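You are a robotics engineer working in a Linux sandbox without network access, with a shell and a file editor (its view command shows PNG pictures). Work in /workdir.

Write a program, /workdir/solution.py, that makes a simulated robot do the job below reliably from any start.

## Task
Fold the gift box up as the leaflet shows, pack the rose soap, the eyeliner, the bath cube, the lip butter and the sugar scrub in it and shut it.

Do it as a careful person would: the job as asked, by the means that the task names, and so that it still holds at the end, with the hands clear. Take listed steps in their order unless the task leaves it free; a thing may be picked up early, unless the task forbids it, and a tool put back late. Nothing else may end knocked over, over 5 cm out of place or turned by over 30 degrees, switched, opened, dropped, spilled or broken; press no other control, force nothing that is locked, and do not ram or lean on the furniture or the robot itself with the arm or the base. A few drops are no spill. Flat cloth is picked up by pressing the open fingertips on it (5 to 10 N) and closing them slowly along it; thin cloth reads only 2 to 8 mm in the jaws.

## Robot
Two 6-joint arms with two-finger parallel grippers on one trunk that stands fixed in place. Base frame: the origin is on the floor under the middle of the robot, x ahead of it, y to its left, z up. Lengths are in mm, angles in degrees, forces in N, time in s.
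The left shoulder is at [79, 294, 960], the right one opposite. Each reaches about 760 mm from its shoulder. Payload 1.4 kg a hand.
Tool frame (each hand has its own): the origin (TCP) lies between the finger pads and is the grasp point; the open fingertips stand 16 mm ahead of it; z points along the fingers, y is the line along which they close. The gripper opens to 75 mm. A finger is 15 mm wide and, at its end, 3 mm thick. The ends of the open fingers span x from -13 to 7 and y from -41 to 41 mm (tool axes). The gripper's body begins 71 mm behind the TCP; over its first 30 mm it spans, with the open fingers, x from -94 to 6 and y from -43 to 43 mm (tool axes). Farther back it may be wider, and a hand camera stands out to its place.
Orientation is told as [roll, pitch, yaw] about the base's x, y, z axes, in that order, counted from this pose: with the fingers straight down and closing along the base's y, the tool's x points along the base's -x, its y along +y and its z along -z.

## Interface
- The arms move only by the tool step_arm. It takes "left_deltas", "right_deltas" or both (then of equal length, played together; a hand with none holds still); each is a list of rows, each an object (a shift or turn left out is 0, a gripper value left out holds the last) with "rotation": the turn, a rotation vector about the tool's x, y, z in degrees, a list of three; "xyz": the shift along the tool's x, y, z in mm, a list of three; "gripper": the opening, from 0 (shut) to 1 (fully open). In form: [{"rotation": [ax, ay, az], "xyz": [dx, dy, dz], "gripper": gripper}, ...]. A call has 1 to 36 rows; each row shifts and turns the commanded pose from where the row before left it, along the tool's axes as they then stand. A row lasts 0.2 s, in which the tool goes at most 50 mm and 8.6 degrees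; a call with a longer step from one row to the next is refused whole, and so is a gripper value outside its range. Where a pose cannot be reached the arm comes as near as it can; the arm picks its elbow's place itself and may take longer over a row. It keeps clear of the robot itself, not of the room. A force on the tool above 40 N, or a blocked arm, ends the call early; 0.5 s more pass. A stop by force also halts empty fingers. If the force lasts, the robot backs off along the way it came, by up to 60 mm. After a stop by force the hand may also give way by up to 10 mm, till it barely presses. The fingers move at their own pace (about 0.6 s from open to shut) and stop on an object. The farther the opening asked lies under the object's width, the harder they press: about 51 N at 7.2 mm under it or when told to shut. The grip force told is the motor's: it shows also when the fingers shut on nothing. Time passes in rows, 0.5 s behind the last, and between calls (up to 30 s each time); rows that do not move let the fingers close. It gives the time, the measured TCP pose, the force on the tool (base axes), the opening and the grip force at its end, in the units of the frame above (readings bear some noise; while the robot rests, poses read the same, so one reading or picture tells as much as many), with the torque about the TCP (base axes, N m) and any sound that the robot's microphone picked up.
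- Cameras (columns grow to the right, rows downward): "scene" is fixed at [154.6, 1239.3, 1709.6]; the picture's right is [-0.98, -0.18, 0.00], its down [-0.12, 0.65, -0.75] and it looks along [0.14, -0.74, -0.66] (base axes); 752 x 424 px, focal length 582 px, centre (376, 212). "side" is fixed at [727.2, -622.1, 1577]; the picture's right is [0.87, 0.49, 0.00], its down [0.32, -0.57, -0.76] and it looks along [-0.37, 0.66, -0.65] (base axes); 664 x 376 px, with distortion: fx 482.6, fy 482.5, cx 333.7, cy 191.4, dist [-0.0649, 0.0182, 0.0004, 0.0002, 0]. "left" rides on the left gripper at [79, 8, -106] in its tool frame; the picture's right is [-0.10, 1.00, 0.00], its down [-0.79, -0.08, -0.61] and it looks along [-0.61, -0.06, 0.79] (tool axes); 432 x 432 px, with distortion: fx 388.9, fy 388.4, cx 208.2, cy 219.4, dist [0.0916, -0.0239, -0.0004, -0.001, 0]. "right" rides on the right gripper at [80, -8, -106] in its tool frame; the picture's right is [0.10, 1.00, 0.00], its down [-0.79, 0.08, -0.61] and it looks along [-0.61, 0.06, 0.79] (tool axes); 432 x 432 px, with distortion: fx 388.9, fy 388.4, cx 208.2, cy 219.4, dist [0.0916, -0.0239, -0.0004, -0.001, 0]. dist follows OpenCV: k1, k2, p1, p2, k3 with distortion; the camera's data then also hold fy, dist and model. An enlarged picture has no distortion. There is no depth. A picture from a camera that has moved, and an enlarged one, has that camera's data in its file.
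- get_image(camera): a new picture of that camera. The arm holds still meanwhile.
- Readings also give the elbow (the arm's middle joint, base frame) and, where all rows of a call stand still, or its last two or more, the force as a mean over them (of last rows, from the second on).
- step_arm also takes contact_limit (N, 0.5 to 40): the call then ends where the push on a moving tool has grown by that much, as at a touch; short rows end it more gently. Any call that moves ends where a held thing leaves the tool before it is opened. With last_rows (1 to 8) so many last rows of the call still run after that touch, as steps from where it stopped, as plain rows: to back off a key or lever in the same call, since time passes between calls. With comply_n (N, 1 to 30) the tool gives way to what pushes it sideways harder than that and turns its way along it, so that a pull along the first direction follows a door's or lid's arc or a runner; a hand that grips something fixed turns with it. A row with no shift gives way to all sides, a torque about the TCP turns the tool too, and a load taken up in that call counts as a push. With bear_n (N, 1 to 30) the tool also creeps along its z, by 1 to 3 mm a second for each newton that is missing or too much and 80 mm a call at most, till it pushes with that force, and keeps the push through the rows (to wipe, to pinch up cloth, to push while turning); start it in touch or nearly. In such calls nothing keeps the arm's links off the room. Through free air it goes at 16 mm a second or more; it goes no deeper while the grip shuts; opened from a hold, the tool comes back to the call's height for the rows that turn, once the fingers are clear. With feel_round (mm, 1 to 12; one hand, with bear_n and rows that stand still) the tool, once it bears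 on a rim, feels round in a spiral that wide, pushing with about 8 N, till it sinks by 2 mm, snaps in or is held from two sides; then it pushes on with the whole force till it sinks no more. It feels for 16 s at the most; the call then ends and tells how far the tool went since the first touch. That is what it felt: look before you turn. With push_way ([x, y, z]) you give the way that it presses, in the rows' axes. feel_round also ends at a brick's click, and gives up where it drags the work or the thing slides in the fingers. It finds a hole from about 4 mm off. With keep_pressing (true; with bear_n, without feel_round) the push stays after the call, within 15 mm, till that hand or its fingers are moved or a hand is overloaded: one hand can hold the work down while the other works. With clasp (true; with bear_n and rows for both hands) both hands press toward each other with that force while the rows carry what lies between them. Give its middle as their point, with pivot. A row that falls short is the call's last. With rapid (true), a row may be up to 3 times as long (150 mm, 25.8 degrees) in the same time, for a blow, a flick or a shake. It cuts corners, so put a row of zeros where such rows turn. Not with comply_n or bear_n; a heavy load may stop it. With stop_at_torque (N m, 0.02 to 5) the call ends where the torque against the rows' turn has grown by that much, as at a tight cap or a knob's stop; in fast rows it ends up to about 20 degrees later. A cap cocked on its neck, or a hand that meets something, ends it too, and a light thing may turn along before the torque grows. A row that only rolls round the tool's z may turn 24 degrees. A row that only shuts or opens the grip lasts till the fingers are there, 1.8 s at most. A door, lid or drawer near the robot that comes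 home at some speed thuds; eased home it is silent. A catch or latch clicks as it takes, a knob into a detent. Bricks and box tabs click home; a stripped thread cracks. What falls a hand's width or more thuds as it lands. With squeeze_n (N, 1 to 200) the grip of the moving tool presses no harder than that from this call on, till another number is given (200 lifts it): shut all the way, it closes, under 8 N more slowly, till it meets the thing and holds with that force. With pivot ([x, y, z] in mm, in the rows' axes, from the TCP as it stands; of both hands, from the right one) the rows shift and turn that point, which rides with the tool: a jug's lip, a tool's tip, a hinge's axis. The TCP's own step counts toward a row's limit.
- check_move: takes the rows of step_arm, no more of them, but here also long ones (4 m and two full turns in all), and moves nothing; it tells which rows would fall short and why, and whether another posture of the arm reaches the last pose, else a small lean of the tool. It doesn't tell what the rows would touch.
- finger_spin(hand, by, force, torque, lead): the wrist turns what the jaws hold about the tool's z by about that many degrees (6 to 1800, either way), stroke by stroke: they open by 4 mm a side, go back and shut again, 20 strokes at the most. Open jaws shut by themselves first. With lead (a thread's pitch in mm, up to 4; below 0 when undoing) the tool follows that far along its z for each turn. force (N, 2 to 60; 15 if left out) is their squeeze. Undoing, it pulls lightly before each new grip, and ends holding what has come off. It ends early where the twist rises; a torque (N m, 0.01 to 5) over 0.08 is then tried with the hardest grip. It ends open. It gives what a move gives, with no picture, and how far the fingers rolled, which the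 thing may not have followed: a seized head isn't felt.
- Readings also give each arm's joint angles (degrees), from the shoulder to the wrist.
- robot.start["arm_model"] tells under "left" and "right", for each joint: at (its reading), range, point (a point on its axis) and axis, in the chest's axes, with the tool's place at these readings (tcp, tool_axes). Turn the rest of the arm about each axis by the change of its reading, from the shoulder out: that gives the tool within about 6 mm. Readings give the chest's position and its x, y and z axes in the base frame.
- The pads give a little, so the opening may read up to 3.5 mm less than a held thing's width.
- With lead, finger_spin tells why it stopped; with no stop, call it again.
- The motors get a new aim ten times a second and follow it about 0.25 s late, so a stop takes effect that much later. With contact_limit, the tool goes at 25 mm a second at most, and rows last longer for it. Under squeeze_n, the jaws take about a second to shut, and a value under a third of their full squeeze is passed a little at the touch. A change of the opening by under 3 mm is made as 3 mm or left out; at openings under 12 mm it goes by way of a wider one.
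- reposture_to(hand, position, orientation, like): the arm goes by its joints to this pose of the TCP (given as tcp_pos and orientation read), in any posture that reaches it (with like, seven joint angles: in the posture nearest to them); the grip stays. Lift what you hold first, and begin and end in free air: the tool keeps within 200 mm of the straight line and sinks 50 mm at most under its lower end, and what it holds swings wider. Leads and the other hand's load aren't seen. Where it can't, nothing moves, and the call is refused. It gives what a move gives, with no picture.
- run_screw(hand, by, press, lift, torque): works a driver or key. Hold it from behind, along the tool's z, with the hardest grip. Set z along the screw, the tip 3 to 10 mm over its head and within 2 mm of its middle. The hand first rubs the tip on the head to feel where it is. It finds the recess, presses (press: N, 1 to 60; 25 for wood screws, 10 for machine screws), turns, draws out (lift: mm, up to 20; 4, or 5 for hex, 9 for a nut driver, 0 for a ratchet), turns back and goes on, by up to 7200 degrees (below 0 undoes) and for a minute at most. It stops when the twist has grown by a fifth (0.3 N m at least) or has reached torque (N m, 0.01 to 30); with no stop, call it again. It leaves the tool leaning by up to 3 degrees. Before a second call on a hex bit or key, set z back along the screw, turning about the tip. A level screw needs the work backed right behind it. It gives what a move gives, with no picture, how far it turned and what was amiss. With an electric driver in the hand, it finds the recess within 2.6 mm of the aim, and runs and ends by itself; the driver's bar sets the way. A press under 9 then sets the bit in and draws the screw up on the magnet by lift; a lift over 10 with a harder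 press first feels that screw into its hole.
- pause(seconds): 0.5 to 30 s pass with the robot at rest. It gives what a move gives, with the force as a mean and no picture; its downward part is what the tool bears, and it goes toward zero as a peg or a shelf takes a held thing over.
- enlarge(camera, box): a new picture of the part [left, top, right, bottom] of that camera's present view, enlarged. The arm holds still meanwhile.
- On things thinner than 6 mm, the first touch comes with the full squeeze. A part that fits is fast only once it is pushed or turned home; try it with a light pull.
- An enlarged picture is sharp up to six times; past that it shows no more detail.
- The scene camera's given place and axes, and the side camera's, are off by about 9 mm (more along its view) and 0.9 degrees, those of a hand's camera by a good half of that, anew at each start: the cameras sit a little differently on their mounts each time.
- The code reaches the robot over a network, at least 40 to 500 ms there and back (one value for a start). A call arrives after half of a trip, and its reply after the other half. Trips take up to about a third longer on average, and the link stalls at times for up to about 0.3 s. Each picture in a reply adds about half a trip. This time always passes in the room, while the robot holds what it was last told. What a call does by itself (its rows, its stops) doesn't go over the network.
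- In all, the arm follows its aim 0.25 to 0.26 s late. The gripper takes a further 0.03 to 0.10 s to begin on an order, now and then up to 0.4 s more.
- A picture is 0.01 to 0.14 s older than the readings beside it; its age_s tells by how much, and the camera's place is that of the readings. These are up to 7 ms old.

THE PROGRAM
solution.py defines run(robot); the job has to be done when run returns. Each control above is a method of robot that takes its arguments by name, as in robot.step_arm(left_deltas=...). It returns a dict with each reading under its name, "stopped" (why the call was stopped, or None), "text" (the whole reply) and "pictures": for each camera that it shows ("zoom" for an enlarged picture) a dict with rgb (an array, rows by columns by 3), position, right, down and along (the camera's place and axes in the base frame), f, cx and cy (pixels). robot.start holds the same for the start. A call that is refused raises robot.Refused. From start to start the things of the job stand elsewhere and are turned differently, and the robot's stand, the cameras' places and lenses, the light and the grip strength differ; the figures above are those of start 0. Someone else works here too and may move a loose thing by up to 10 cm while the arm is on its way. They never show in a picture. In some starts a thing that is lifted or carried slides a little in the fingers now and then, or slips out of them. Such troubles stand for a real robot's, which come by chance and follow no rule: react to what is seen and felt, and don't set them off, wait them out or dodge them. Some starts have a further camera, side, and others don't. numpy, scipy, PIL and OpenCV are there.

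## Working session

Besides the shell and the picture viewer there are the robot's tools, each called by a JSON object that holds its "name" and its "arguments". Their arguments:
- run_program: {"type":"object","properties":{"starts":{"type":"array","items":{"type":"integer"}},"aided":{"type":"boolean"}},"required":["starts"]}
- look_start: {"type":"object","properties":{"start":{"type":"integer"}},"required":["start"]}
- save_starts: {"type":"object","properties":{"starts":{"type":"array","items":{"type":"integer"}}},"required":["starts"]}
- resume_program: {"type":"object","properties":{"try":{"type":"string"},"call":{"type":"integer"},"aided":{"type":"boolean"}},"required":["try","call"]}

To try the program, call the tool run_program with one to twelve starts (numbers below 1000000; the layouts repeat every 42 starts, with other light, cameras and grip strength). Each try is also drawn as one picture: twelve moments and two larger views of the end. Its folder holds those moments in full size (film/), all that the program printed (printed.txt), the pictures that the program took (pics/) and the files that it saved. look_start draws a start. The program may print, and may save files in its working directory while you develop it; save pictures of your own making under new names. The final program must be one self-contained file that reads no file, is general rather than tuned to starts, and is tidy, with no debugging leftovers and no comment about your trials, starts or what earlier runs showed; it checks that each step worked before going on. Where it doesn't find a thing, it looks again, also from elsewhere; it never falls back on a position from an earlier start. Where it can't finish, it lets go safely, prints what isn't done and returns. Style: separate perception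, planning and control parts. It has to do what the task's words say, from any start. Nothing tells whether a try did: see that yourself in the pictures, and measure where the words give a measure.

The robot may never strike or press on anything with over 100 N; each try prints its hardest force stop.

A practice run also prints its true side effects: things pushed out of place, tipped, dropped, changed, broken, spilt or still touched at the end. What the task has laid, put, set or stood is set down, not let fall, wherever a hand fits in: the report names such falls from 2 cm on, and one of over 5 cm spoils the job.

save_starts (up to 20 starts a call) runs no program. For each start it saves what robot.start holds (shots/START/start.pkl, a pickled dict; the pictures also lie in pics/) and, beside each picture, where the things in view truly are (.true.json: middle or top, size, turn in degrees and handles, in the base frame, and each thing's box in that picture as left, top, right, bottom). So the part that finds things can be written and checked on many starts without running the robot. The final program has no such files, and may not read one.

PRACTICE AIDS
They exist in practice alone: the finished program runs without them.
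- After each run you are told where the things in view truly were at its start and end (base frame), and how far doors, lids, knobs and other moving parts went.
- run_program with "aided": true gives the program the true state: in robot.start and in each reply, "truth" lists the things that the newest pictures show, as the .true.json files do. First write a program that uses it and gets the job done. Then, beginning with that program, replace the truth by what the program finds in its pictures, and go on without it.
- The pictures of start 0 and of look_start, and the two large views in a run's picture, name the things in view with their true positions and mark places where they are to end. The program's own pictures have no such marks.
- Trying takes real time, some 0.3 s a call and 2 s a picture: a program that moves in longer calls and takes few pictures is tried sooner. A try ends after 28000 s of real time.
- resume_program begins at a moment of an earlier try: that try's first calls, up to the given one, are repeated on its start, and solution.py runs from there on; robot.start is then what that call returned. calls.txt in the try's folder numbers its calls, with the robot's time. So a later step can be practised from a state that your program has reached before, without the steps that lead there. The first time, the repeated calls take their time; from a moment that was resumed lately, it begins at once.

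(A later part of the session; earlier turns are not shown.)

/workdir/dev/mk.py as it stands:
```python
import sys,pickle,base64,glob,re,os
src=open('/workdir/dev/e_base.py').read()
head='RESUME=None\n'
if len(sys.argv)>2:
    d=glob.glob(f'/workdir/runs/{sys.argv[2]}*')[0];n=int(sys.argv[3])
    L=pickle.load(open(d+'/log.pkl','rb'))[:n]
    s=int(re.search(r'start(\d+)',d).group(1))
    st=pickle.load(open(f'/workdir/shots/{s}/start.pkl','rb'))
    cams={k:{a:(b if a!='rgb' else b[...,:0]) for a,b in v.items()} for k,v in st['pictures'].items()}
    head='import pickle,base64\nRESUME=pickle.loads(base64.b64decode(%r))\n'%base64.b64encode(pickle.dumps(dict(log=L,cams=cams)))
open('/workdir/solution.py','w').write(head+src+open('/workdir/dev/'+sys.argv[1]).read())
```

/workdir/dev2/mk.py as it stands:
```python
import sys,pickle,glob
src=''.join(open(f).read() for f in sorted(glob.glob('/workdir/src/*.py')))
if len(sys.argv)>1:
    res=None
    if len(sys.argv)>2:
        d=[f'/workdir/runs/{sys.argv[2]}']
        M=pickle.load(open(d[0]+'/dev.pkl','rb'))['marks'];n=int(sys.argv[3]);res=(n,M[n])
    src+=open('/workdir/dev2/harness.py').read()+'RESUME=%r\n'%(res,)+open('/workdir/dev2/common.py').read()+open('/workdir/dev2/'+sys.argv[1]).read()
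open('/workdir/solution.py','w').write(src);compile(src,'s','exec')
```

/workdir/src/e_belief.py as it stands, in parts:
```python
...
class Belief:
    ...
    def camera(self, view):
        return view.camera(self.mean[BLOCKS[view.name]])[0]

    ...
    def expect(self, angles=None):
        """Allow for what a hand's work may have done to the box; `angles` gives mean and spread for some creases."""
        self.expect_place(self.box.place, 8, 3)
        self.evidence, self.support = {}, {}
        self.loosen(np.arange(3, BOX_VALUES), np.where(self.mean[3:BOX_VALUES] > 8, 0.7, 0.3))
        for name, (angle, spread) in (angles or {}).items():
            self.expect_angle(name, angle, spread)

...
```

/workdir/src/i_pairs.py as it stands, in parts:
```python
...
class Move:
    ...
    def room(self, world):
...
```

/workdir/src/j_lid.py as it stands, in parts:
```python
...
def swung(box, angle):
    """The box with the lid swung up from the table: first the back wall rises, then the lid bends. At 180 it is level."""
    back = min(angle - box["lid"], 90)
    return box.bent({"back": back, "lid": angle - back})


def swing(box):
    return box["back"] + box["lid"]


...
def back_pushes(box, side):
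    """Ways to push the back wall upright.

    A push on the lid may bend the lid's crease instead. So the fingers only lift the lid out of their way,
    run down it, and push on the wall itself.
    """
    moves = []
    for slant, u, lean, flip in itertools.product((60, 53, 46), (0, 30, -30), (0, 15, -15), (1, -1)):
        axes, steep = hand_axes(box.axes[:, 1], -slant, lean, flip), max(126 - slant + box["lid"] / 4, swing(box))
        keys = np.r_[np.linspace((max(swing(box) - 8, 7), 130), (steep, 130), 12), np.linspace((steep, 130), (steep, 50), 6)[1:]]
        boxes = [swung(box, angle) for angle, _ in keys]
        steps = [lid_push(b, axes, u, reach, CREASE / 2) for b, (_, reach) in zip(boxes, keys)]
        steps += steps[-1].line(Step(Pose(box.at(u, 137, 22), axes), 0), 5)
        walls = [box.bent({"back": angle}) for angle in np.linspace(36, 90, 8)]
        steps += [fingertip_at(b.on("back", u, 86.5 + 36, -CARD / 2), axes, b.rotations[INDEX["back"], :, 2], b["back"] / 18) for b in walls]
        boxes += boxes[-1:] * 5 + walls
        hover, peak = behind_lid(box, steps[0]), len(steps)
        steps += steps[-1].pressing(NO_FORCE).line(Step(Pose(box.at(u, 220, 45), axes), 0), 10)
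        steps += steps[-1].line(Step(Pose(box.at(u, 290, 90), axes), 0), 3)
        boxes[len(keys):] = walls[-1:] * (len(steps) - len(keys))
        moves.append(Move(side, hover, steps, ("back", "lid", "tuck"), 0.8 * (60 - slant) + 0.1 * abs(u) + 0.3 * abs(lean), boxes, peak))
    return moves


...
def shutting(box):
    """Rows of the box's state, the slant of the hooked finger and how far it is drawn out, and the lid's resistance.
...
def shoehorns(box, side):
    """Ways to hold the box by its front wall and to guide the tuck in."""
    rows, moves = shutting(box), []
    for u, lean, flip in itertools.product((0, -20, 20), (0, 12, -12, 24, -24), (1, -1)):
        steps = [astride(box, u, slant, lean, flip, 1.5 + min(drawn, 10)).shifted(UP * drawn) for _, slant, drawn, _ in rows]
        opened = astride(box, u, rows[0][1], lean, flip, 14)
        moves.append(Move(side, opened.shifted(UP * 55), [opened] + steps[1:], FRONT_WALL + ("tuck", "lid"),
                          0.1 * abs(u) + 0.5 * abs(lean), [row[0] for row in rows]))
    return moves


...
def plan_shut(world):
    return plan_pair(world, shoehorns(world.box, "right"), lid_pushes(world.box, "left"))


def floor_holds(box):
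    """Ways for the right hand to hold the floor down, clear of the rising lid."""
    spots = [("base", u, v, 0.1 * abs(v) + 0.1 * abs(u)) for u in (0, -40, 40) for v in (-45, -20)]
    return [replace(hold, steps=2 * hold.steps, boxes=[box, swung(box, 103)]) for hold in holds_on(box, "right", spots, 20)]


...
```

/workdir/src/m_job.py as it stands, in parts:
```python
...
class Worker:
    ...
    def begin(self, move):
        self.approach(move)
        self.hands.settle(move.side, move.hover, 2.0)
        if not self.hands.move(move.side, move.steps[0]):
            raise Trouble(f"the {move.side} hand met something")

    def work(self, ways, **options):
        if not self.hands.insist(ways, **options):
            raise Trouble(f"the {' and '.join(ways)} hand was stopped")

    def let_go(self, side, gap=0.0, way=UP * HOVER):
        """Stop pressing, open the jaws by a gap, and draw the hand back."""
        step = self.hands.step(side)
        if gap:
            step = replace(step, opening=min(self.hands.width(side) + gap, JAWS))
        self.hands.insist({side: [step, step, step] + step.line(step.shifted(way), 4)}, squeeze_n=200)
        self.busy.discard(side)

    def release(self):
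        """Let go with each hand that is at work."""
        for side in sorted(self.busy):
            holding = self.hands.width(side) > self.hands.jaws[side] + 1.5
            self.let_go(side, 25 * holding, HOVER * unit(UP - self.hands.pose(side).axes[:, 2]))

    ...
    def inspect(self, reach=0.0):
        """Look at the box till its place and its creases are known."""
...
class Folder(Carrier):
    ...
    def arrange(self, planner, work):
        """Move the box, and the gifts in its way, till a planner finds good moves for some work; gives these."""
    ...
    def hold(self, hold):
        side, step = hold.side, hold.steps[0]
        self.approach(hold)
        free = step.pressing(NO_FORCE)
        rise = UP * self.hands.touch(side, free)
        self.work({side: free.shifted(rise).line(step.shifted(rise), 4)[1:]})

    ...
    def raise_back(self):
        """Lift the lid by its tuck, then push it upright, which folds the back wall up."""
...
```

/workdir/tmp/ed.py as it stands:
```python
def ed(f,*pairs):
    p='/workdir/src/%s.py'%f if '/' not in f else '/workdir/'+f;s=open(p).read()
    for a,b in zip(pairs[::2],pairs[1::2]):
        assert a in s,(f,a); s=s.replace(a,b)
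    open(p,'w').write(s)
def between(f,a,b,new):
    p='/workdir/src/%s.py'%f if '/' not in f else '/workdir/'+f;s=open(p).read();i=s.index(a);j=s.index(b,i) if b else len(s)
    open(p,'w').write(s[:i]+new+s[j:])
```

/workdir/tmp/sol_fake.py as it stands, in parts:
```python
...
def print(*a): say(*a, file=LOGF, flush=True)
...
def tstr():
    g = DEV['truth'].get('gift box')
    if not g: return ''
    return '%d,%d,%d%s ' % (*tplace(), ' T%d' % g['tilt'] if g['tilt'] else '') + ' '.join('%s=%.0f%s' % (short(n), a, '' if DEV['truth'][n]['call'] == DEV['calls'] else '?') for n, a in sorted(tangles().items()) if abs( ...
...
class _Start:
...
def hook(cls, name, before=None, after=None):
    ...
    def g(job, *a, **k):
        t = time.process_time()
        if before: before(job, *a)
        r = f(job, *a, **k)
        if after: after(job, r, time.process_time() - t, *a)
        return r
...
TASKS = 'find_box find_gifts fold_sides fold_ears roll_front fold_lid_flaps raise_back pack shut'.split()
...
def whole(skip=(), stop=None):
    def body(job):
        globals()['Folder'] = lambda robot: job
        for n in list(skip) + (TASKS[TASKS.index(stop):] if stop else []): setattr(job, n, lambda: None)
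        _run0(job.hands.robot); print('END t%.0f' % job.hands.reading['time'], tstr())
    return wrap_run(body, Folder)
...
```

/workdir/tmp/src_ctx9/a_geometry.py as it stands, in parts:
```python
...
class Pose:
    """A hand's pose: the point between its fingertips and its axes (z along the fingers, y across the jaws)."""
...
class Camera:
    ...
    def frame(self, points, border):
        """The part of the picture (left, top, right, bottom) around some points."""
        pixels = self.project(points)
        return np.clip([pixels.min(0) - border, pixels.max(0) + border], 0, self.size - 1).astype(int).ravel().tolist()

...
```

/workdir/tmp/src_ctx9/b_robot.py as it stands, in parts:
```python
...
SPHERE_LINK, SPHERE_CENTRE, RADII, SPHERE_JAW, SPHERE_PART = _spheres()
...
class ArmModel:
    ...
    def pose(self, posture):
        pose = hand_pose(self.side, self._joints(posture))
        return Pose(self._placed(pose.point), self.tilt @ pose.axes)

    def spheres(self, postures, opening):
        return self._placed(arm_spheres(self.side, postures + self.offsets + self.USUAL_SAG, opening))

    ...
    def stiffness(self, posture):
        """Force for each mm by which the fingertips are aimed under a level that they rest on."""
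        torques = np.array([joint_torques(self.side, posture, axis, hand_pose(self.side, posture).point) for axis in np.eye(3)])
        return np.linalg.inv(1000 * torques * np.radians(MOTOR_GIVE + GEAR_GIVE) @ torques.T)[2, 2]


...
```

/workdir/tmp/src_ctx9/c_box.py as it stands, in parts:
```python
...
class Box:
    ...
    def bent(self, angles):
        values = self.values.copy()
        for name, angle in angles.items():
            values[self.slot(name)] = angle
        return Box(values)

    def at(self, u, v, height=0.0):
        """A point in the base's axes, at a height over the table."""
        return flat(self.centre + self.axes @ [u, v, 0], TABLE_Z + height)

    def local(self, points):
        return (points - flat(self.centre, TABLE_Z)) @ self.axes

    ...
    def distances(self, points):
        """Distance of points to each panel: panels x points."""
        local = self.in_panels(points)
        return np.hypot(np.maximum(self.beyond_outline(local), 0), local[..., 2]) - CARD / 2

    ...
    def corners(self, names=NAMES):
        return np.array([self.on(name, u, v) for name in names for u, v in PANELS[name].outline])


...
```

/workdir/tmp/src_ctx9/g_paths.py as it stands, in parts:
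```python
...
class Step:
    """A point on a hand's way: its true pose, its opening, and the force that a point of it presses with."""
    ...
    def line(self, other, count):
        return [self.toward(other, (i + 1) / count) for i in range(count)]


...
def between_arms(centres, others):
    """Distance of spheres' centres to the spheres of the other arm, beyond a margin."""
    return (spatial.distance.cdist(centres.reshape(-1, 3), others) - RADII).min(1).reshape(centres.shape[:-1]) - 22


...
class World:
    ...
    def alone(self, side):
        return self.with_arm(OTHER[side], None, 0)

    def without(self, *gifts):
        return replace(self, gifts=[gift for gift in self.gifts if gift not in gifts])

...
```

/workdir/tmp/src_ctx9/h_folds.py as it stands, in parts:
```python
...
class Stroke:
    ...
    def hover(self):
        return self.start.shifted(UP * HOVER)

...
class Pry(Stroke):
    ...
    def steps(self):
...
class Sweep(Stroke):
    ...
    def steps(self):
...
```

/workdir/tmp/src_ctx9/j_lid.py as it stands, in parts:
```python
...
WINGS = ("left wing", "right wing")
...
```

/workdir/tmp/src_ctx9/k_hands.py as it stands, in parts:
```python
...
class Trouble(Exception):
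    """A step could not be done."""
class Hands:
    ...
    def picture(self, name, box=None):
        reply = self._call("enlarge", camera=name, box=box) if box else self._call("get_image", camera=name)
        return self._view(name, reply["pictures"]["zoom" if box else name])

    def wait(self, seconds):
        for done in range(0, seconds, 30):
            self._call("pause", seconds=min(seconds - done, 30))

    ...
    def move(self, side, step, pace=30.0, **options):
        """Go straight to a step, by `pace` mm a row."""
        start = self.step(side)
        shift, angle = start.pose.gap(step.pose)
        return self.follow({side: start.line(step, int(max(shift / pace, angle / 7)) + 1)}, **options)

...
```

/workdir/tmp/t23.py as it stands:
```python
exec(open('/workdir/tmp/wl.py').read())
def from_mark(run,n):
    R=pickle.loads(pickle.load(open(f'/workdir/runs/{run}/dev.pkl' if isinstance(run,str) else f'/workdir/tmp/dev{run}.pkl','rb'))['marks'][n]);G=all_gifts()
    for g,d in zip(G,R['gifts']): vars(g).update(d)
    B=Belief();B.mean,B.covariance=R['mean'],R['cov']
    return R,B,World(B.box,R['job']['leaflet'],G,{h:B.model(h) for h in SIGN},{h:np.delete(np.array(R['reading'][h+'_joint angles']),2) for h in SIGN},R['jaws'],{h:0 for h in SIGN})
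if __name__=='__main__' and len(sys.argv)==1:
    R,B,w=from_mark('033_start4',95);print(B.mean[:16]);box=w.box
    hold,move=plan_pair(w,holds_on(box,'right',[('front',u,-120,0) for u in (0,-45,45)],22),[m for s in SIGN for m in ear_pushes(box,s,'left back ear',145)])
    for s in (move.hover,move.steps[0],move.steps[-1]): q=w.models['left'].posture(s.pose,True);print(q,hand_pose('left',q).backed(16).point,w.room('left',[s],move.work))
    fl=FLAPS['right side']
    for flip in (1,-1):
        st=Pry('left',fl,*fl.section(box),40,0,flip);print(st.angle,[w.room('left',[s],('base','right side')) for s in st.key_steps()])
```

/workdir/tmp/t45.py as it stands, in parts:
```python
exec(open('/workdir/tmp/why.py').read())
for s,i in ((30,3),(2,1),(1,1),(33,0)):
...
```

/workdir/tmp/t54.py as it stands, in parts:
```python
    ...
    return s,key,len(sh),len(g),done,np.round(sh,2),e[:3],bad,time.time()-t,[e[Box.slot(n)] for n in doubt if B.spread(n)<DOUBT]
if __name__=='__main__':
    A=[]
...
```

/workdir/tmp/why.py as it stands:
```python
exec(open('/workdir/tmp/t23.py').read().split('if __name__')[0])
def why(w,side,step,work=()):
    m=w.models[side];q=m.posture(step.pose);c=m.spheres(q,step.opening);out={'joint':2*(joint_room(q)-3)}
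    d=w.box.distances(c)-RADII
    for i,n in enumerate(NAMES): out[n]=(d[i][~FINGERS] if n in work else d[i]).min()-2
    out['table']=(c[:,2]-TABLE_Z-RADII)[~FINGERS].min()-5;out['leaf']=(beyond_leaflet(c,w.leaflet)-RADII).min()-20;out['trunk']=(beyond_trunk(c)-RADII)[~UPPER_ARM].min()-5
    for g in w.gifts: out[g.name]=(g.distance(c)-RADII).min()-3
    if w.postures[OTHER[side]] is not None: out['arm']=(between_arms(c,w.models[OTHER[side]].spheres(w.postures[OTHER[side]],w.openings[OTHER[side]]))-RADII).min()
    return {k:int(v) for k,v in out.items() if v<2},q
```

```bash
cd /workdir
cat > tmp/e2.py <<'E'
exec(open('/workdir/tmp/ed.py').read())
between('m_job','    def raise_back(self):','# ======================================================================================\n# Control: the job','''    def raise_back(self):
        """Lift the lid off the table by its tuck, then push the back wall upright."""
        for attempt in itertools.count():
            box = self.box
            if box["back"] > 37 - 2 * attempt:
                return
            if attempt == 5:
                raise Trouble("the back wall doesn't stay up")
            if swing(box) < 14:
                self.bend(*self.arrange(plan_lift, "lift the lid"), {"back": (20, 8), "lid": (4, 8), "tuck": (box["tuck"] - 3, 4)})
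            else:
                self.bend(*self.arrange(plan_back, "push the back wall up"), {"back": (42, 8), "lid": (box["lid"] + 4, 10)})

    def bend(self, hold, move, outcome):
        self.hold(hold)
        self.begin(move)
        self.belief.expect(outcome)
        self.work({move.side: move.steps[:move.peak]}, squeeze_n=15)
        self.hands.wait(4)
        self.work({move.side: move.steps[move.peak:]})
        self.let_go(move.side, move.hover.opening, -60 * move.steps[-1].pose.axes[:, 2])
        self.let_go(hold.side)
        self.inspect()

    def shut(self):
        """Push the lid over and down while the other hand holds the box and guides the tuck in."""
        for attempt in itertools.count():
            if swing(self.box) > 176:
                return
            if attempt == 3:
                raise Trouble("the lid doesn't stay shut")
            guide, push = self.arrange(plan_shut, "shut the lid")
            self.begin(guide)
            self.begin(push)
            for i in range(0, len(push.steps), 5):
                self.work({move.side: move.steps[i:i + 5] for move in (guide, push)})
            self.hands.wait(4)
            self.release()
            self.belief.expect({name: (90, 2) for name in ("back", "lid", "tuck") + WINGS})
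            self.inspect()


''')
E
python3 tmp/e2.py; cat > tmp/t58.py <<'E'
exec(open('/workdir/tmp/why.py').read())
import time
def ms(w,m):
    p=m.steps[0].pose;return '%s at %s z %s x %s c%.0f room %.0f'%(m.side[0],w.box.local(p.point).astype(int),np.round(p.axes[:,2]@w.box.axes,1),np.round(p.axes[:,0]@w.box.axes,1),m.cost,m.room(w.alone(m.side)))
if __name__=='__main__':
  for run,n in (('048_start21',712),('048_start41',590),('048_start1',733),('048_start18',675)):
    R,B,w=from_mark(run,n);w=w.without(*w.gifts);print(run,w.box.place,w.leaflet)
    for f,a in ((plan_back,20),(plan_shut,42),(plan_lift,0)):
        ww=replace(w,box=w.box.bent({'back':a,'lid':0}));t=time.time();p=f(ww);print(' ',f.__name__,'%.0f %.1fs'%(p.cost,time.time()-t),' | '.join(ms(ww,m) for m in p.moves))
E
python3 tmp/t58.py
```

```text
048_start21 [391.2  90.5   0.3] [532. 251.  -5.]
  plan_back 28 0.6s r at [  0 -38   6] z [ 0.   0.5 -0.9] x [-0.  -0.9 -0.5] c18 room 3 | l at [ -2 270  18] z [ 0.3 -0.8 -0.5] x [-1.  -0.2 -0.1] c4 room 11
  plan_shut 13 0.7s r at [  0 -80  35] z [-0.   0.7 -0.8] x [-1.  0.  0.] c0 room 2 | l at [  0 246  91] z [ 0.  -0.7 -0.7] x [-1.  0. -0.] c8 room 14
  plan_lift 67 1.7s r at [  0 -38   6] z [ 0.   0.5 -0.9] x [-0.  -0.9 -0.5] c18 room 3 | l at [  0 311  19] z [-0.  -0.5 -0.9] x [-1.  0.  0.] c0 room 17
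048_start41 [378.5  92.5  10. ] [686.  147.  -10.5]
  plan_back 24 0.7s r at [  1 -38   6] z [ 0.1  0.5 -0.9] x [-0.2 -0.9 -0.5] c18 room 2 | l at [  0 270  21] z [-0.  -0.9 -0.5] x [-1.  0.  0.] c0 room 11
  plan_shut 13 0.7s r at [  0 -80  35] z [ 0.   0.7 -0.8] x [-1.  0. -0.] c0 room 2 | l at [  0 246  91] z [ 0.  -0.7 -0.7] x [-1.  0. -0.] c8 room 17
  plan_lift 64 1.7s r at [  1 -38   6] z [ 0.1  0.5 -0.9] x [-0.2 -0.9 -0.5] c18 room 2 | l at [  0 311  19] z [-0.  -0.5 -0.9] x [-1. -0.  0.] c0 room 17
048_start1 [354.4  91.8   0.5] [750.  219.    8.5]
  plan_back 30 0.7s r at [  0 -38   6] z [ 0.   0.5 -0.9] x [-0.  -0.9 -0.5] c18 room 0 | l at [ -2 270  18] z [ 0.3 -0.8 -0.5] x [-1.  -0.2 -0.1] c4 room 9
  plan_shut 15 0.7s r at [ 20 -80  35] z [-0.   0.7 -0.7] x [-1. -0.  0.] c2 room 1 | l at [  4 251  87] z [ 0.  -0.6 -0.8] x [-0.9 -0.4  0.3] c7 room 15
  plan_lift 70 1.8s r at [  0 -38   6] z [ 0.   0.5 -0.9] x [-0.  -0.9 -0.5] c18 room 0 | l at [  0 312  18] z [ 0.  -0.5 -0.9] x [-1. -0. -0.] c0 room 17
048_start18 [360.8  97.5  10.3] [622.  56. -13.]
  plan_back 25 0.7s r at [  1 -38   6] z [ 0.1  0.5 -0.9] x [-0.2 -0.9 -0.5] c18 room 1 | l at [  0 270  21] z [ 0.  -0.9 -0.5] x [-1. -0. -0.] c0 room 9
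  plan_shut 14 0.7s r at [  0 -80  35] z [ 0.   0.7 -0.8] x [-1. -0. -0.] c0 room 2 | l at [  0 246  91] z [ 0.  -0.7 -0.7] x [-1.  0. -0.] c8 room 17
  plan_lift 66 1.7s r at [  1 -38   6] z [ 0.1  0.5 -0.9] x [-0.2 -0.9 -0.5] c18 room 1 | l at [  0 311  19] z [ 0.  -0.5 -0.9] x [-1. -0. -0.] c0 room 14
```

```bash
cd /workdir; cat > tmp/t59.py <<'E'
exec(open('/workdir/tmp/t58.py').read().split("if __name__=='__main__':\n  for")[0])
R,B,w=from_mark('048_start21',712);w=w.without(*w.gifts);ww=replace(w,box=w.box.bent({'back':42,'lid':0}));g,p=plan_shut(ww).moves
for i in range(0,len(g.steps)):
    b=g.boxes[i];x=replace(ww,box=b).alone('right');s=g.steps[i]
    corner=np.array([s.pose.at([xx,yy,-87]) for xx in(6,-40,-90) for yy in(-43,43)])
    if i>20: print(i,'%.0f %.0f %.0f'%(b['back'],b['lid'],b['tuck']),'room %.0f'%x.room('right',[s],g.work),'corner %.0f'%b.distances(corner).min(),'op %.0f'%s.opening,b.local(s.pose.point),b.local(p.steps[i].pose.point),p.steps[i].force,'arms %.0f'%(between_arms(ww.spheres('left',[p.steps[i]]),ww.spheres('right',[s])[0])-RADII).min(), 'K %.1f'%ww.stiffness('left',p.steps[i]))
E
python3 tmp/t59.py
```

```text
21 90 47 62 room 22 corner 32 op 27 [ -0.  -78.6  36.9] [ -0.   16.1 122.1] [ 0.  -0.8 -0.9] arms 84 K 1.2
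22 90 52 62 room 19 corner 19 op 27 [ -0.  -78.6  36.9] [ -0.   10.5 115.7] [ 0.  -0.7 -0.9] arms 76 K 1.2
23 90 57 62 room 7 corner 15 op 27 [ -0.  -78.6  36.9] [ -0.    5.5 108.8] [ 0.  -0.7 -1. ] arms 68 K 1.2
24 90 62 62 room 2 corner 24 op 27 [ -0.  -78.6  36.9] [ -0.   -0.3 102.2] [ 0.  -0.6 -1.1] arms 59 K 1.3
25 90 62 62 room 2 corner 24 op 27 [ -0.  -78.6  36.9] [ -0.   -0.3 102.2] [ 0.  -1.1 -2.1] arms 59 K 1.3
26 90 62 62 room 0 corner 23 op 25 [  0.  -78.9  37.6] [ -0.   -0.  102.4] [ 0.  -1.1 -2.1] arms 59 K 1.3
27 90 61 66 room 1 corner 22 op 24 [  0.  -79.1  38.2] [  0.    0.9 103.3] [ 0.  -1.2 -2.1] arms 60 K 1.3
28 90 60 71 room 2 corner 21 op 22 [ -0.  -79.4  38.7] [ -0.    1.9 104.3] [ 0.  -1.2 -2.1] arms 60 K 1.3
29 90 60 76 room 4 corner 19 op 21 [  0.  -79.8  39.1] [ -0.    2.6 105. ] [ 0.  -1.2 -2.1] arms 58 K 1.3
30 90 60 80 room 4 corner 17 op 19 [ -0.  -80.1  39.5] [ -0.    3.  105.5] [ 0.  -1.2 -2.1] arms 56 K 1.2
31 90 59 84 room 4 corner 14 op 18 [  0.  -80.4  39.9] [ -0.    3.3 105.8] [ 0.  -1.2 -2.1] arms 53 K 1.2
32 90 59 88 room 4 corner 11 op 17 [ -0.  -80.7  40.2] [ -0.    3.4 105.9] [ 0.  -1.2 -2.1] arms 46 K 1.2
33 90 59 92 room 3 corner 7 op 16 [  0.  -81.1  40.5] [  0.    3.3 105.8] [ 0.  -1.2 -2.1] arms 36 K 1.2
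34 90 61 100 room 6 corner 7 op 16 [  0.  -81.1  40.5] [  0.    0.8 103.2] [ 0.  -2.  -3.7] arms 33 K 1.3
35 90 63 100 room 6 corner 8 op 16 [  0.  -81.1  40.5] [ -0.   -1.8 100.7] [ 0.  -1.9 -3.8] arms 31 K 1.3
36 90 65 100 room 5 corner 12 op 16 [  0.  -81.1  40.5] [-0.  -4.3 98. ] [ 0.  -1.8 -3.8] arms 29 K 1.3
37 90 67 100 room 3 corner 17 op 16 [  0.  -81.1  40.5] [-0.  -6.6 95.4] [ 0.  -1.6 -3.9] arms 28 K 1.3
38 90 69 100 room 3 corner 22 op 16 [  0.  -81.1  40.5] [-0.  -8.7 92.6] [ 0.  -1.5 -3.9] arms 27 K 1.3
39 90 71 100 room 5 corner 28 op 16 [  0.  -81.1  40.5] [-0.  -9.9 89.4] [ 0.  -1.4 -4. ] arms 26 K 1.3
40 90 73 100 room 2 corner 33 op 16 [  0.  -81.1  40.5] [ -0.  -11.   86.1] [ 0.  -1.2 -4. ] arms 26 K 1.3
41 90 75 100 room 7 corner 39 op 16 [  0.  -81.1  40.5] [ -0.  -12.   82.8] [ 0.  -1.1 -4.1] arms 26 K 1.3
42 90 77 100 room 13 corner 44 op 16 [  0.  -81.1  40.5] [ -0.  -12.9  79.5] [ 0.  -0.9 -4.1] arms 27 K 1.3
43 90 79 100 room 17 corner 50 op 16 [  0.  -81.1  40.5] [ -0.  -13.6  76.1] [ 0.  -0.8 -4.1] arms 26 K 1.3
44 90 79 100 room 17 corner 50 op 16 [  0.  -81.1  40.5] [ -0.  -13.6  76.1] [ 0.  -0.8 -4.1] arms 26 K 1.3
45 90 79 100 room 21 corner 56 op 22 [ -0.  -81.   45.3] [ -0.  -13.8  75.4] [ 0.  -0.8 -4.1] arms 31 K 1.3
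46 90 80 100 room 27 corner 62 op 28 [ -0.  -81.   50.1] [ -0.  -13.9  74.7] [ 0.  -0.7 -4.1] arms 27 K 1.3
47 90 80 100 room 32 corner 66 op 29 [  0.  -80.8  55.9] [ -0.  -14.1  73.9] [ 0.  -0.7 -4.1] arms 26 K 1.3
48 90 81 100 room 38 corner 70 op 30 [ -0.  -80.6  63.5] [ -0.  -14.3  72.7] [ 0.  -0.7 -4.1] arms 24 K 1.3
49 90 82 100 room 40 corner 75 op 32 [  0.  -80.4  74.9] [  0.  -14.6  71. ] [ 0.  -0.6 -4.2] arms 24 K 1.3
50 90 83 100 room 40 corner 75 op 35 [ -0.  -80.1  88. ] [ -0.  -14.9  69. ] [ 0.  -0.5 -4.2] arms 28 K 1.3
51 90 85 100 room 40 corner 72 op 35 [ -0.  -80.1  88. ] [ -0.  -15.2  66.4] [ 0.  -0.4 -4.2] arms 29 K 1.3
52 90 86 100 room 40 corner 68 op 35 [ -0.  -80.1  88. ] [ -0.  -15.4  63.9] [ 0.  -0.3 -4.2] arms 29 K 1.3
53 90 88 100 room 40 corner 73 op 35 [ -0.  -80.1  88. ] [  0.  -15.6  61.3] [ 0.  -0.2 -4.2] arms 30 K 1.3
54 90 89 100 room 40 corner 80 op 35 [ -0.  -80.1  88. ] [ -0.  -15.7  58.7] [ 0.  -0.1 -4.2] arms 30 K 1.3
55 90 91 100 room 40 corner 82 op 35 [ -0.  -80.1  88. ] [ -0.  -15.8  56.2] [-0.   0.  -4.2] arms 31 K 1.3
56 90 92 100 room 40 corner 82 op 35 [ -0.  -80.1  88. ] [ -0.  -15.7  53.6] [-0.   0.1 -4.2] arms 32 K 1.3
```

```bash
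cd /workdir; cat > tmp/e3.py <<'E'
exec(open('/workdir/tmp/ed.py').read())
ed('j_lid','''0.1 * abs(u) + 0.5 * abs(lean), [row[0] for row in rows]))''','''0.1 * abs(u) + 0.5 * abs(lean), boxes))''',
'''    rows, moves = shutting(box), []
    for u, lean, flip in''','''    rows, moves = shutting(box), []
    boxes = [row[0].bent({"tuck": 100}) for row in rows]
    for u, lean, flip in''',
'swung(box, 103)','swung(box, 92)','0.1 * abs(v) + 0.1 * abs(u)) for u in (0, -40, 40) for v in (-45, -20)]','0.1 * (v + 45) + 0.1 * abs(u)) for u in (0, -40, 40) for v in (-45, -20)]')
E
python3 tmp/e3.py; python3 tmp/t58.py | cut -c1-190; cat > dev2/y1.py <<'E'
def zoom(job, name, border=60):
    return job.belief.camera(job.hands.samples[name]).frame(swung(job.box.bent({'lid': 0}), 100).corners(), border)
def _after(job, r, t):
    for _ in range(4): job.hands.wait(20); job.hands.picture('scene'); print('later', tstr())
hook(Folder, 'shut', after=_after)
run = whole(TASKS[:2])
E
python3 dev2/mk.py y1.py 048_start21 645 && time python3 tmp/fake.py 21 q; grep -v "look\|sight\|mark" tmp/log21.txt | cut -c1-150 | grep -v "^  " | tail -30
```

```text
048_start21 [391.2  90.5   0.3] [532. 251.  -5.]
  plan_back 13 0.6s r at [  0 -19   3] z [ 0.  0. -1.] x [-0.5  0.9  0. ] c2 room 1 | l at [ -2 270  18] z [ 0.3 -0.8 -0.5] x [-1.  -0.2 -0.1] c4 room 11
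  plan_shut 13 0.7s r at [  0 -80  35] z [-0.   0.7 -0.8] x [-1.  0.  0.] c0 room 2 | l at [  0 246  91] z [ 0.  -0.7 -0.7] x [-1.  0. -0.] c8 room 14
  plan_lift 37 1.7s r at [  0 -19   3] z [ 0.  0. -1.] x [-0.5  0.9  0. ] c2 room 1 | l at [  0 311  19] z [-0.  -0.5 -0.9] x [-1.  0.  0.] c0 room 17
048_start41 [378.5  92.5  10. ] [686.  147.  -10.5]
  plan_back 4 0.6s r at [  0 -45   3] z [ 0.  0. -1.] x [-1.   0.2  0. ] c0 room 5 | l at [  0 270  21] z [-0.  -0.9 -0.5] x [-1.  0.  0.] c0 room 11
  plan_shut 13 0.7s r at [  0 -80  35] z [ 0.   0.7 -0.8] x [-1.  0. -0.] c0 room 2 | l at [  0 246  91] z [ 0.  -0.7 -0.7] x [-1.  0. -0.] c8 room 17
  plan_lift 23 1.8s r at [  0 -45   3] z [ 0.  0. -1.] x [-1.   0.2  0. ] c0 room 5 | l at [  0 311  19] z [-0.  -0.5 -0.9] x [-1. -0.  0.] c0 room 17
048_start1 [354.4  91.8   0.5] [750.  219.    8.5]
  plan_back 18 0.7s r at [ 39 -20   3] z [ 0.  0. -1.] x [-0.5  0.9  0. ] c6 room 0 | l at [ -2 270  18] z [ 0.3 -0.8 -0.5] x [-1.  -0.2 -0.1] c4 room 9
  plan_shut 14 0.8s r at [-19 -80  35] z [-0.   0.7 -0.7] x [-1. -0.  0.] c2 room 5 | l at [  1 251  87] z [ 0.  -0.6 -0.8] x [-0.5 -0.7  0.5] c6 room 21
  plan_lift 45 1.9s r at [ 39 -20   3] z [ 0.  0. -1.] x [-0.5  0.9  0. ] c6 room 0 | l at [  0 312  18] z [ 0.  -0.5 -0.9] x [-1. -0. -0.] c0 room 17
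048_start18 [360.8  97.5  10.3] [622.  56. -13.]
  plan_back 5 0.7s r at [  0 -44   3] z [ 0.  0. -1.] x [-1.   0.2  0. ] c0 room 5 | l at [  0 270  21] z [ 0.  -0.9 -0.5] x [-1. -0. -0.] c0 room 9
  plan_shut 14 0.8s r at [-19 -80  35] z [ 0.   0.7 -0.8] x [-1. -0. -0.] c2 room 5 | l at [  1 251  87] z [-0.  -0.6 -0.8] x [-0.5 -0.7  0.5] c6 room 23
  plan_lift 25 1.8s r at [  0 -44   3] z [ 0.  0. -1.] x [-1.   0.2  0. ] c0 room 5 | l at [  0 311  19] z [ 0.  -0.5 -0.9] x [-1. -0. -0.] c0 room 14
LIMIT [-44.6  50.9  83.9  89.4  47.8 -53.6]
LIMIT [-46.1  51.9  80.3  93.1  48.9 -55. ]
LIMIT [-45.9  47.4  80.   89.9  47.8 -54.3]
MARK fold_sides 645 t1351 401,142,1 fro=90 inn=90 lbe=86 lfe=90 ls=89 rfe=90 rw=88 top=89 tuc=64
MARK fold_ears 645 t1351 401,142,1 fro=90 inn=90 lbe=86 lfe=90 ls=89 rfe=90 rw=88 top=89 tuc=64
MARK roll_front 645 t1351 401,142,1 fro=90 inn=90 lbe=86 lfe=90 ls=89 rfe=90 rw=88 top=89 tuc=64
MARK fold_lid_flaps 645 t1351 401,142,1 fro=90 inn=90 lbe=86 lfe=90 ls=89 rfe=90 rw=88 top=89 tuc=64
SLIDE [393.1 143.1   1. ] [375.  90.  10.] ('left side',) l at [-82  34  23] z [ 0. -0. -1.] x [ 0.  1. -0.] c1
SEEN n0 375,90,10 fro=86 inn=90 lbe=86 lfe=88 ls=88 lw=94 rbe=80 rfe=90 rs=86 rw=86 top=92 tuc=65
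PLAN 652 78s r at [  0 -44   3] z [ 0.  0. -1.] x [-1.   0.2  0. ] c0 | l at [  0 311  19] z [ 0.  -0.4 -0.9] x [-1.  0. -0.] c0
SEEN n0 375,90,10 bac=20 fro=86 inn=90 lbe=86 lfe=88 ls=88 lw=94 rbe=80 rfe=90 rs=86 rw=86 top=92 tuc=62
PLAN 668 1s r at [  0 -44   3] z [ 0.  0. -1.] x [-1.   0.2  0. ] c0 | l at [  0 268  32] z [-0.  -0.9 -0.5] x [-1.  0.  0.] c0
SEEN n0 375,90,10 bac=42 fro=86 inn=90 lbe=86 lfe=88 ls=88 lw=94 lid=8 rbe=80 rfe=90 rs=86 rw=86 top=92 tuc=62
MARK raise_back 683 t1424 401,142,1 
CARRY 685 rose soap right 90 15 [ 236 -200  -77] [341 120  10]
CARRY 699 eyeliner right 90 0 [ 467 -124   -5] [383  42  10]
CARRY 714 bath cube left 0 15 [426 -70  81] [402 131 100]
CARRY 730 lip butter left 0 0 [263 -99   0] [347  73  10]
CARRY 747 sugar scrub right 180 15 [ 358 -158    0] [405  85  10]
MARK pack 759 t1541 401,142,1 
PLAN 759 2s r at [  0 -80  35] z [-0.   0.7 -0.8] x [-1. -0.  0.] c0 | l at [  0 237 107] z [ 0.  -0.6 -0.8] x [-1.  0. -0.] c5
SEEN n0 375,90,10 bac=90 fro=86 inn=90 lbe=86 lfe=88 ls=88 lw=90 lid=90 rbe=80 rfe=90 rs=86 rw=90 top=92 tuc=90
MARK shut 779 t1574 401,142,1 
later 401,142,1 
later 401,142,1 
later 401,142,1 
later 401,142,1 
The box is folded, packed and shut.
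END t1582 401,142,1 
real	1m23.316s
user	1m23.297s
sys	0m0.115s
```

```bash
cd /workdir; cat > tmp/e4.py <<'E'
exec(open('/workdir/tmp/ed.py').read())
ed('j_lid','''line(Step(Pose(box.at(u, 220, 45), axes), 0), 10)
        steps += steps[-1].line(Step(Pose(box.at(u, 290, 90), axes), 0), 3)
''','''line(Step(Pose(box.at(u, 220, 45), axes), 0), 10)
''')
E
python3 tmp/e4.py; python3 dev2/mk.py y1.py 048_start21 645
```

```text
(no output)
```

{"name": "resume_program", "arguments": {"try": "048_start21", "call": 645, "aided": true}}

```text
start 21: the program ran to its end; ended at 1807 s after 197 calls; force stops 0; side effects: none; picture: runs/049_start21/film.png
truly, at the start (base frame, mm): gift box middle [308.0, 177.0, 741.0], turned 5.0 degrees; rose soap middle [243.0, -198.0, 750.0], turned 103.0 degrees; gift box inside top [308.0, 179.0, 743.0], turned 5.0 degrees; eyeliner middle [475.0, -122.0, 749.0], turned 175.0 degrees; bath cube middle [434.0, -67.0, 750.0], turned -98.0 degrees; lip butter middle [271.0, -96.0, 749.0], turned 163.0 degrees; sugar scrub middle [365.0, -156.0, 750.0], turned 91.0 degrees; gift box front wall middle [318.0, 65.0, 741.0], turned to -0.0 degrees (shut 90.0, open 0.0); gift box wall top middle [320.0, 35.0, 741.0], turned to -0.0 degrees (shut 90.0, open 0.0); gift box inner wall middle [322.0, 5.0, 741.0], turned to -0.0 degrees (shut 90.0, open 0.0); gift box left front ear middle [210.0, 57.0, 741.0], turned to -0.0 degrees (shut 90.0, open 0.0); gift box left side middle [201.0, 169.0, 741.0], turned to -0.0 degrees (shut 90.0, open 0.0); gift box right front ear middle [425.0, 74.0, 741.0], turned to -0.0 degrees (shut 90.0, open 0.0); gift box right side middle [416.0, 186.0, 741.0], turned to -0.0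 degrees (shut 90.0, open 0.0); gift box back wall middle [299.0, 290.0, 741.0], turned to -0.0 degrees (shut 90.0, open 0.0); gift box left back ear middle [192.0, 281.0, 741.0], turned to 0.0 degrees (shut 90.0, open 0.0)
truly, at the end (base frame, mm): gift box middle [381.0, 83.0, 741.0], turned 10.0 degrees; rose soap middle [346.0, 113.0, 753.0], turned -170.0 degrees; gift box inside top [380.0, 84.0, 743.0], turned 10.0 degrees; eyeliner middle [388.0, 35.0, 752.0], turned -170.0 degrees; bath cube middle [410.0, 124.0, 753.0], turned -80.0 degrees; lip butter middle [352.0, 66.0, 753.0], turned 172.0 degrees; sugar scrub middle [412.0, 78.0, 753.0], turned 101.0 degrees
truly, parts that move: gift box front wall turns from 90 (shut) to 0 (open) degrees: -0 at the start, -0.1 to 91.4 on the way, 89.5 at the end; gift box wall top turns from 90 (shut) to 0 (open) degrees: -0 at the start, -0 to 90.8 on the way, 85.7 at the end; gift box inner wall turns from 90 (shut) to 0 (open) degrees: -0 at the start, -0 to 123.7 on the way, 93.5 at the end; gift box left front ear turns from 90 (shut) to 0 (open) degrees: -0 at the start, -8 to 165 on the way, 89.6 at the end; gift box left side turns from 90 (shut) to 0 (open) degrees: -0 at the start, -0 to 140 on the way, 89.6 at the end; gift box right front ear turns from 90 (shut) to 0 (open) degrees: -0 at the start, -26.5 to 123.7 on the way, 89.6 at the end; gift box right side turns from 90 (shut) to 0 (open) degrees: -0 at the start, -0 to 147.6 on the way, 89.6 at the end; gift box back wall turns from 90 (shut) to 0 (open) degrees: -0 at the start, -0.2 to 90 on the way, 87.6 at the end
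```

```bash
cd /workdir; cat > tmp/lg.sh <<'E'
#!/bin/bash
# lg.sh run from to : compact log between marks
awk -v a="MARK $2" -v b="MARK $3" 'index($0,a){f=1} f{print} index($0,b){if(f)exit}' runs/$1/log.txt | grep -v "look\|sight\|  mark" | sed -E "s/ (${4:-lbe|lfe|rbe|rfe|fro|inn|top|ls|rs})=[-0-9]+(\([-+0-9]+\))?//g" | grep -v " touch\| move \| carry" | cut -c1-170
E
chmod +x tmp/lg.sh; tmp/lg.sh 049_start21 fold_lid_flaps xx
```

```text
MARK fold_lid_flaps 645 t1351 401,142,1 rw=88 tuc=64
SLIDE [393.1 143.1   1. ] [375.  90.  10.] ('left side',) l at [-82  34  23] z [ 0. -0. -1.] x [ 0.  1. -0.] c1
  insist #650 t1394 l [-106.3  -32.8   24.7] tilt-2.4 F [-1  1  0] w2.5/0 g20 | 380,89,10 T1
  insist #651 t1396 l [-109.2  -32.6   94.7] tilt-2.6 F [-1  2 -1] w28.5/28 g0 | 380,89,10
SEEN n2 373,87,9 lw=96 rw=86 tuc=65
PLAN 654 82s r at [  0 -45   3] z [ 0.  0. -1.] x [-1.   0.2  0. ] c0 | l at [  0 311  19] z [ 0.  -0.4 -0.9] x [-1. -0. -0.] c0
  insist #661 t1418 r [ -0.3 -46.5   4. ] tilt0.0 F [ 0  0 22] w0.0/0 g39 | 380,89,10
  insist #665 t1427 l [  2.3 179.9 206. ] tilt16.4 F [-5  1 -6] w2.8/0 g13 | 380,89,10 T2 lid=43 tuc=34
  insist #667 t1433 l [  2.6 272.1 128.7] tilt2.8 F [4 1 0] w2.8/0 g13 | 380,89,10 lid=16 tuc=59
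  insist #668 t1435 l [  2.5 267.7 188.2] tilt2.8 F [ 0  0 -1] w26.7/27 g0 | 380,89,10 tuc=59
  insist #669 t1437 r [  0.5 -45.   73.5] tilt-0.1 F [5 5 0] w0.0/0 g39 | 380,89,10 tuc=59
SEEN n5 373,88,9 bac=14 lw=96 lid=15 rw=87 tuc=61(+2)
WRONG None {'top': np.float64(5.022114250944938), 'inner': np.float64(-5.568255127107477)} [-6.5 -0.9 -0. ]
PLAN 681 1s r at [  0 -45   3] z [ 0.  0. -1.] x [-1.   0.2  0. ] c0 | l at [  0 266  39] z [-0.  -0.9 -0.5] x [-1. -0.  0.] c0
  insist #686 t1473 r [  0.9 -42.2   4.4] tilt0.3 F [ 1  2 24] w0.0/0 g39 | 380,89,10 lw=96
  insist #689 t1484 l [-5.8 86.9 33.8] tilt-60.4 F [ 1  7 -1] w0.0/0 g39 | 380,88,10 bac=89
  insist #691 t1491 l [ -3.  217.   44.7] tilt-60.1 F [ 0 -2  1] w0.0/0 g39 | 380,88,10 lw=96 lid=20
  insist #692 t1493 l [ -4.2 267.1  74.5] tilt-60.1 F [-1 -1  0] w0.0/0 g39 | 380,88,10 lid=20
  insist #693 t1495 r [ -1.5 -39.6  73.1] tilt0.8 F [ 0  0 -1] w0.0/0 g39 | 380,88,10 lid=20 tuc=59
SEEN n2 373,86,10 bac=41 lw=97 lid=20 rw=87 tuc=62(+3)
MARK raise_back 696 t1500 380,88,10 lw=96 tuc=59
CARRY 698 rose soap right 90 15 [ 238 -199  -77] [339 117  10]
  insist #711 t1524 r [-25.5  32.2  75.8] tilt-0.0 F [-1 -1 -1] w48.7/49 g0 | 380,87,10 bac=41 lw=96 tuc=59
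CARRY 718 eyeliner right 90 0 [ 468 -124   -5] [381  39  10]
  insist #727 t1550 r [  1.9 -47.5  80.7] tilt-0.2 F [5 5 0] w28.5/28 g0 | 380,87,10 lw=96 tuc=59
CARRY 738 bath cube left 0 30 [477 -61  83] [400 128 100]
  insist #748 t1583 l [39.2 34.3 82.5] tilt-0.0 F [ 1  0 -2] w48.7/49 g0 | 380,87,10 bac=41 lid=20 rw=90
CARRY 757 lip butter left 0 0 [264 -97   0] [345  70  10]
  insist #770 t1614 l [-31.8 -12.   76.8] tilt0.2 F [0 0 0] w46.2/46 g0 | 380,87,10 bac=41
CARRY 775 sugar scrub right 180 15 [ 358 -156    0] [403  81  10]
  insist #789 t1646 r [28.3 -6.1 79.5] tilt0.6 F [ 1  1 -2] w50.2/50 g0 | 380,87,10
MARK pack 791 t1647 380,87,10
PLAN 791 2s r at [  0 -80  35] z [ 0.   0.7 -0.8] x [-1.  0. -0.] c0 | l at [  0 216 128] z [-0.  -0.6 -0.8] x [-1.  0. -0.] c2
  insist #798 t1660 r [  0.5 -81.3  36.1] tilt-41.5 F [2 1 0] w27.0/27 g0 | 380,87,10 lw=96 lid=22 rw=90 tuc=59
  insist #798 t1660 l [ -0.8 167.2 156.7] tilt-39.0 F [2 0 0] w0.0/0 g32 | 380,87,10 lw=96 lid=22 rw=90 tuc=59
  insist #799 t1662 r [  0.5 -81.3  36.1] tilt-41.5 F [ 2  1 -1] w27.0/27 g0 | 380,87,10 lw=96 lid=29 rw=90 tuc=59
  insist #799 t1662 l [ -1.2 105.1 156.9] tilt38.9 F [0 1 1] w0.0/0 g31 | 380,87,10 lw=96 lid=29 rw=90 tuc=59
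  insist #800 t1663 r [  0.5 -81.3  36.1] tilt-41.5 F [1 1 0] w27.0/27 g0 | 380,87,10 lw=96 lid=34 rw=90 tuc=59
  insist #800 t1663 l [ -1.1  53.5 148. ] tilt38.1 F [-1  0  1] w0.0/0 g32 | 380,87,10 lw=96 lid=34 rw=90 tuc=59
  insist #801 t1665 r [  0.5 -81.3  36.1] tilt-41.5 F [2 1 0] w27.0/27 g0 | 380,87,10 lw=96 lid=42 rw=90 tuc=59
  insist #801 t1665 l [ -2.3  21.2 128.3] tilt32.0 F [-4  1  0] w0.0/0 g32 | 380,87,10 lw=96 lid=42 rw=90 tuc=59
  insist #802 t1666 r [  0.2 -81.6  35.9] tilt-41.4 F [1 1 0] w26.7/27 g0 | 380,87,10 lw=96 lid=61 rw=90 tuc=58
  insist #802 t1666 l [ -1.2   1.2 102.6] tilt26.2 F [-1  2  3] w0.0/0 g32 | 380,87,10 lw=96 lid=61 rw=90 tuc=58
  insist #803 t1668 r [ -0.3 -86.1  39.1] tilt-29.2 F [ 1 -3  0] w20.5/21 g0 | 380,85,10 lw=96 lid=65 rw=90 tuc=66
  insist #803 t1668 l [ -1.9   6.5 106.4] tilt25.2 F [-2  7  9] w0.0/0 g31 | 380,85,10 lw=96 lid=65 rw=90 tuc=66
  insist #804 t1670 r [  0.5 -88.2  40.2] tilt-15.4 F [-2 -2  0] w15.8/16 g0 | 381,83,10 lw=96 lid=66 rw=90 tuc=96
  insist #804 t1670 l [ -0.4   0.8 101.4] tilt25.7 F [0 2 3] w0.0/0 g32 | 381,83,10 lw=96 lid=66 rw=90 tuc=96
  insist #805 t1672 r [  0.8 -88.8  40. ] tilt-15.2 F [-2 -2 -1] w15.8/16 g0 | 381,83,10 lw=96 lid=72 rw=90 tuc=102
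  insist #805 t1672 l [-1.6 -8.9 86.4] tilt25.3 F [-3  3  4] w0.0/0 g32 | 381,83,10 lw=96 lid=72 rw=90 tuc=102
  insist #806 t1673 r [  0.1 -87.7  40. ] tilt-15.2 F [ 0 -1 -1] w15.8/16 g0 | 381,83,10 lw=96 lid=83 rw=90 tuc=101
  insist #806 t1673 l [ -1.4 -10.1  72.9] tilt24.6 F [0 2 4] w0.0/0 g32 | 381,83,10 lw=96 lid=83 rw=90 tuc=101
  insist #807 t1675 r [ -1.7 -90.6  68.7] tilt-26.4 F [ 0  0 -1] w31.9/32 g0 | 381,84,10 lw=96 lid=87 rw=90 tuc=91
  insist #807 t1675 l [ -0.9 -10.3  66.9] tilt24.3 F [0 2 2] w0.0/0 g32 | 381,84,10 lw=96 lid=87 rw=90 tuc=91
  insist #808 t1677 r [  1.4 -82.6  87.9] tilt-32.8 F [ 0  1 -1] w31.9/32 g0 | 381,84,10 lw=96 lid=94 rw=90 tuc=86
  insist #808 t1677 l [ -1.4 -11.3  53.7] tilt24.2 F [-1  2  4] w0.0/0 g32 | 381,84,10 lw=96 lid=94 rw=90 tuc=86
  insist #811 t1684 l [ -4.7   1.5 118.6] tilt24.5 F [ 1  0 -1] w0.0/0 g32 | 381,83,10 lw=96 lid=93 rw=90 tuc=87
  insist #812 t1686 r [   3.7 -105.2  155.4] tilt-33.1 F [ 0  2 -2] w31.9/32 g0 | 381,83,10 bac=88 lw=96 lid=93 rw=90 tuc=87
TROUBLE 829 the box can't be made out
SEEN n9 373,82,9 bac=88 lw=90(-6) lid=92 rw=90 tuc=90(+3)
WRONG the box can't be made out {'right back ear': np.float64(-8.747130835359187), 'left wing': np.float64(-6.299999999999997)} [-7.4 -0.  -0.5]
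MARK shut 832 t1716 381,83,10 bac=88 lw=96 lid=93 tuc=87
later 381,83,10 bac=88 lw=96 lid=93 tuc=87
later 381,83,10 bac=88 lw=96 lid=93 tuc=87
later 381,83,10 bac=88 lw=96 lid=93 tuc=87
later 381,83,10 bac=88 lw=96 lid=93 tuc=87
The box is folded, packed and shut.
END t1807 381,83,10 
```

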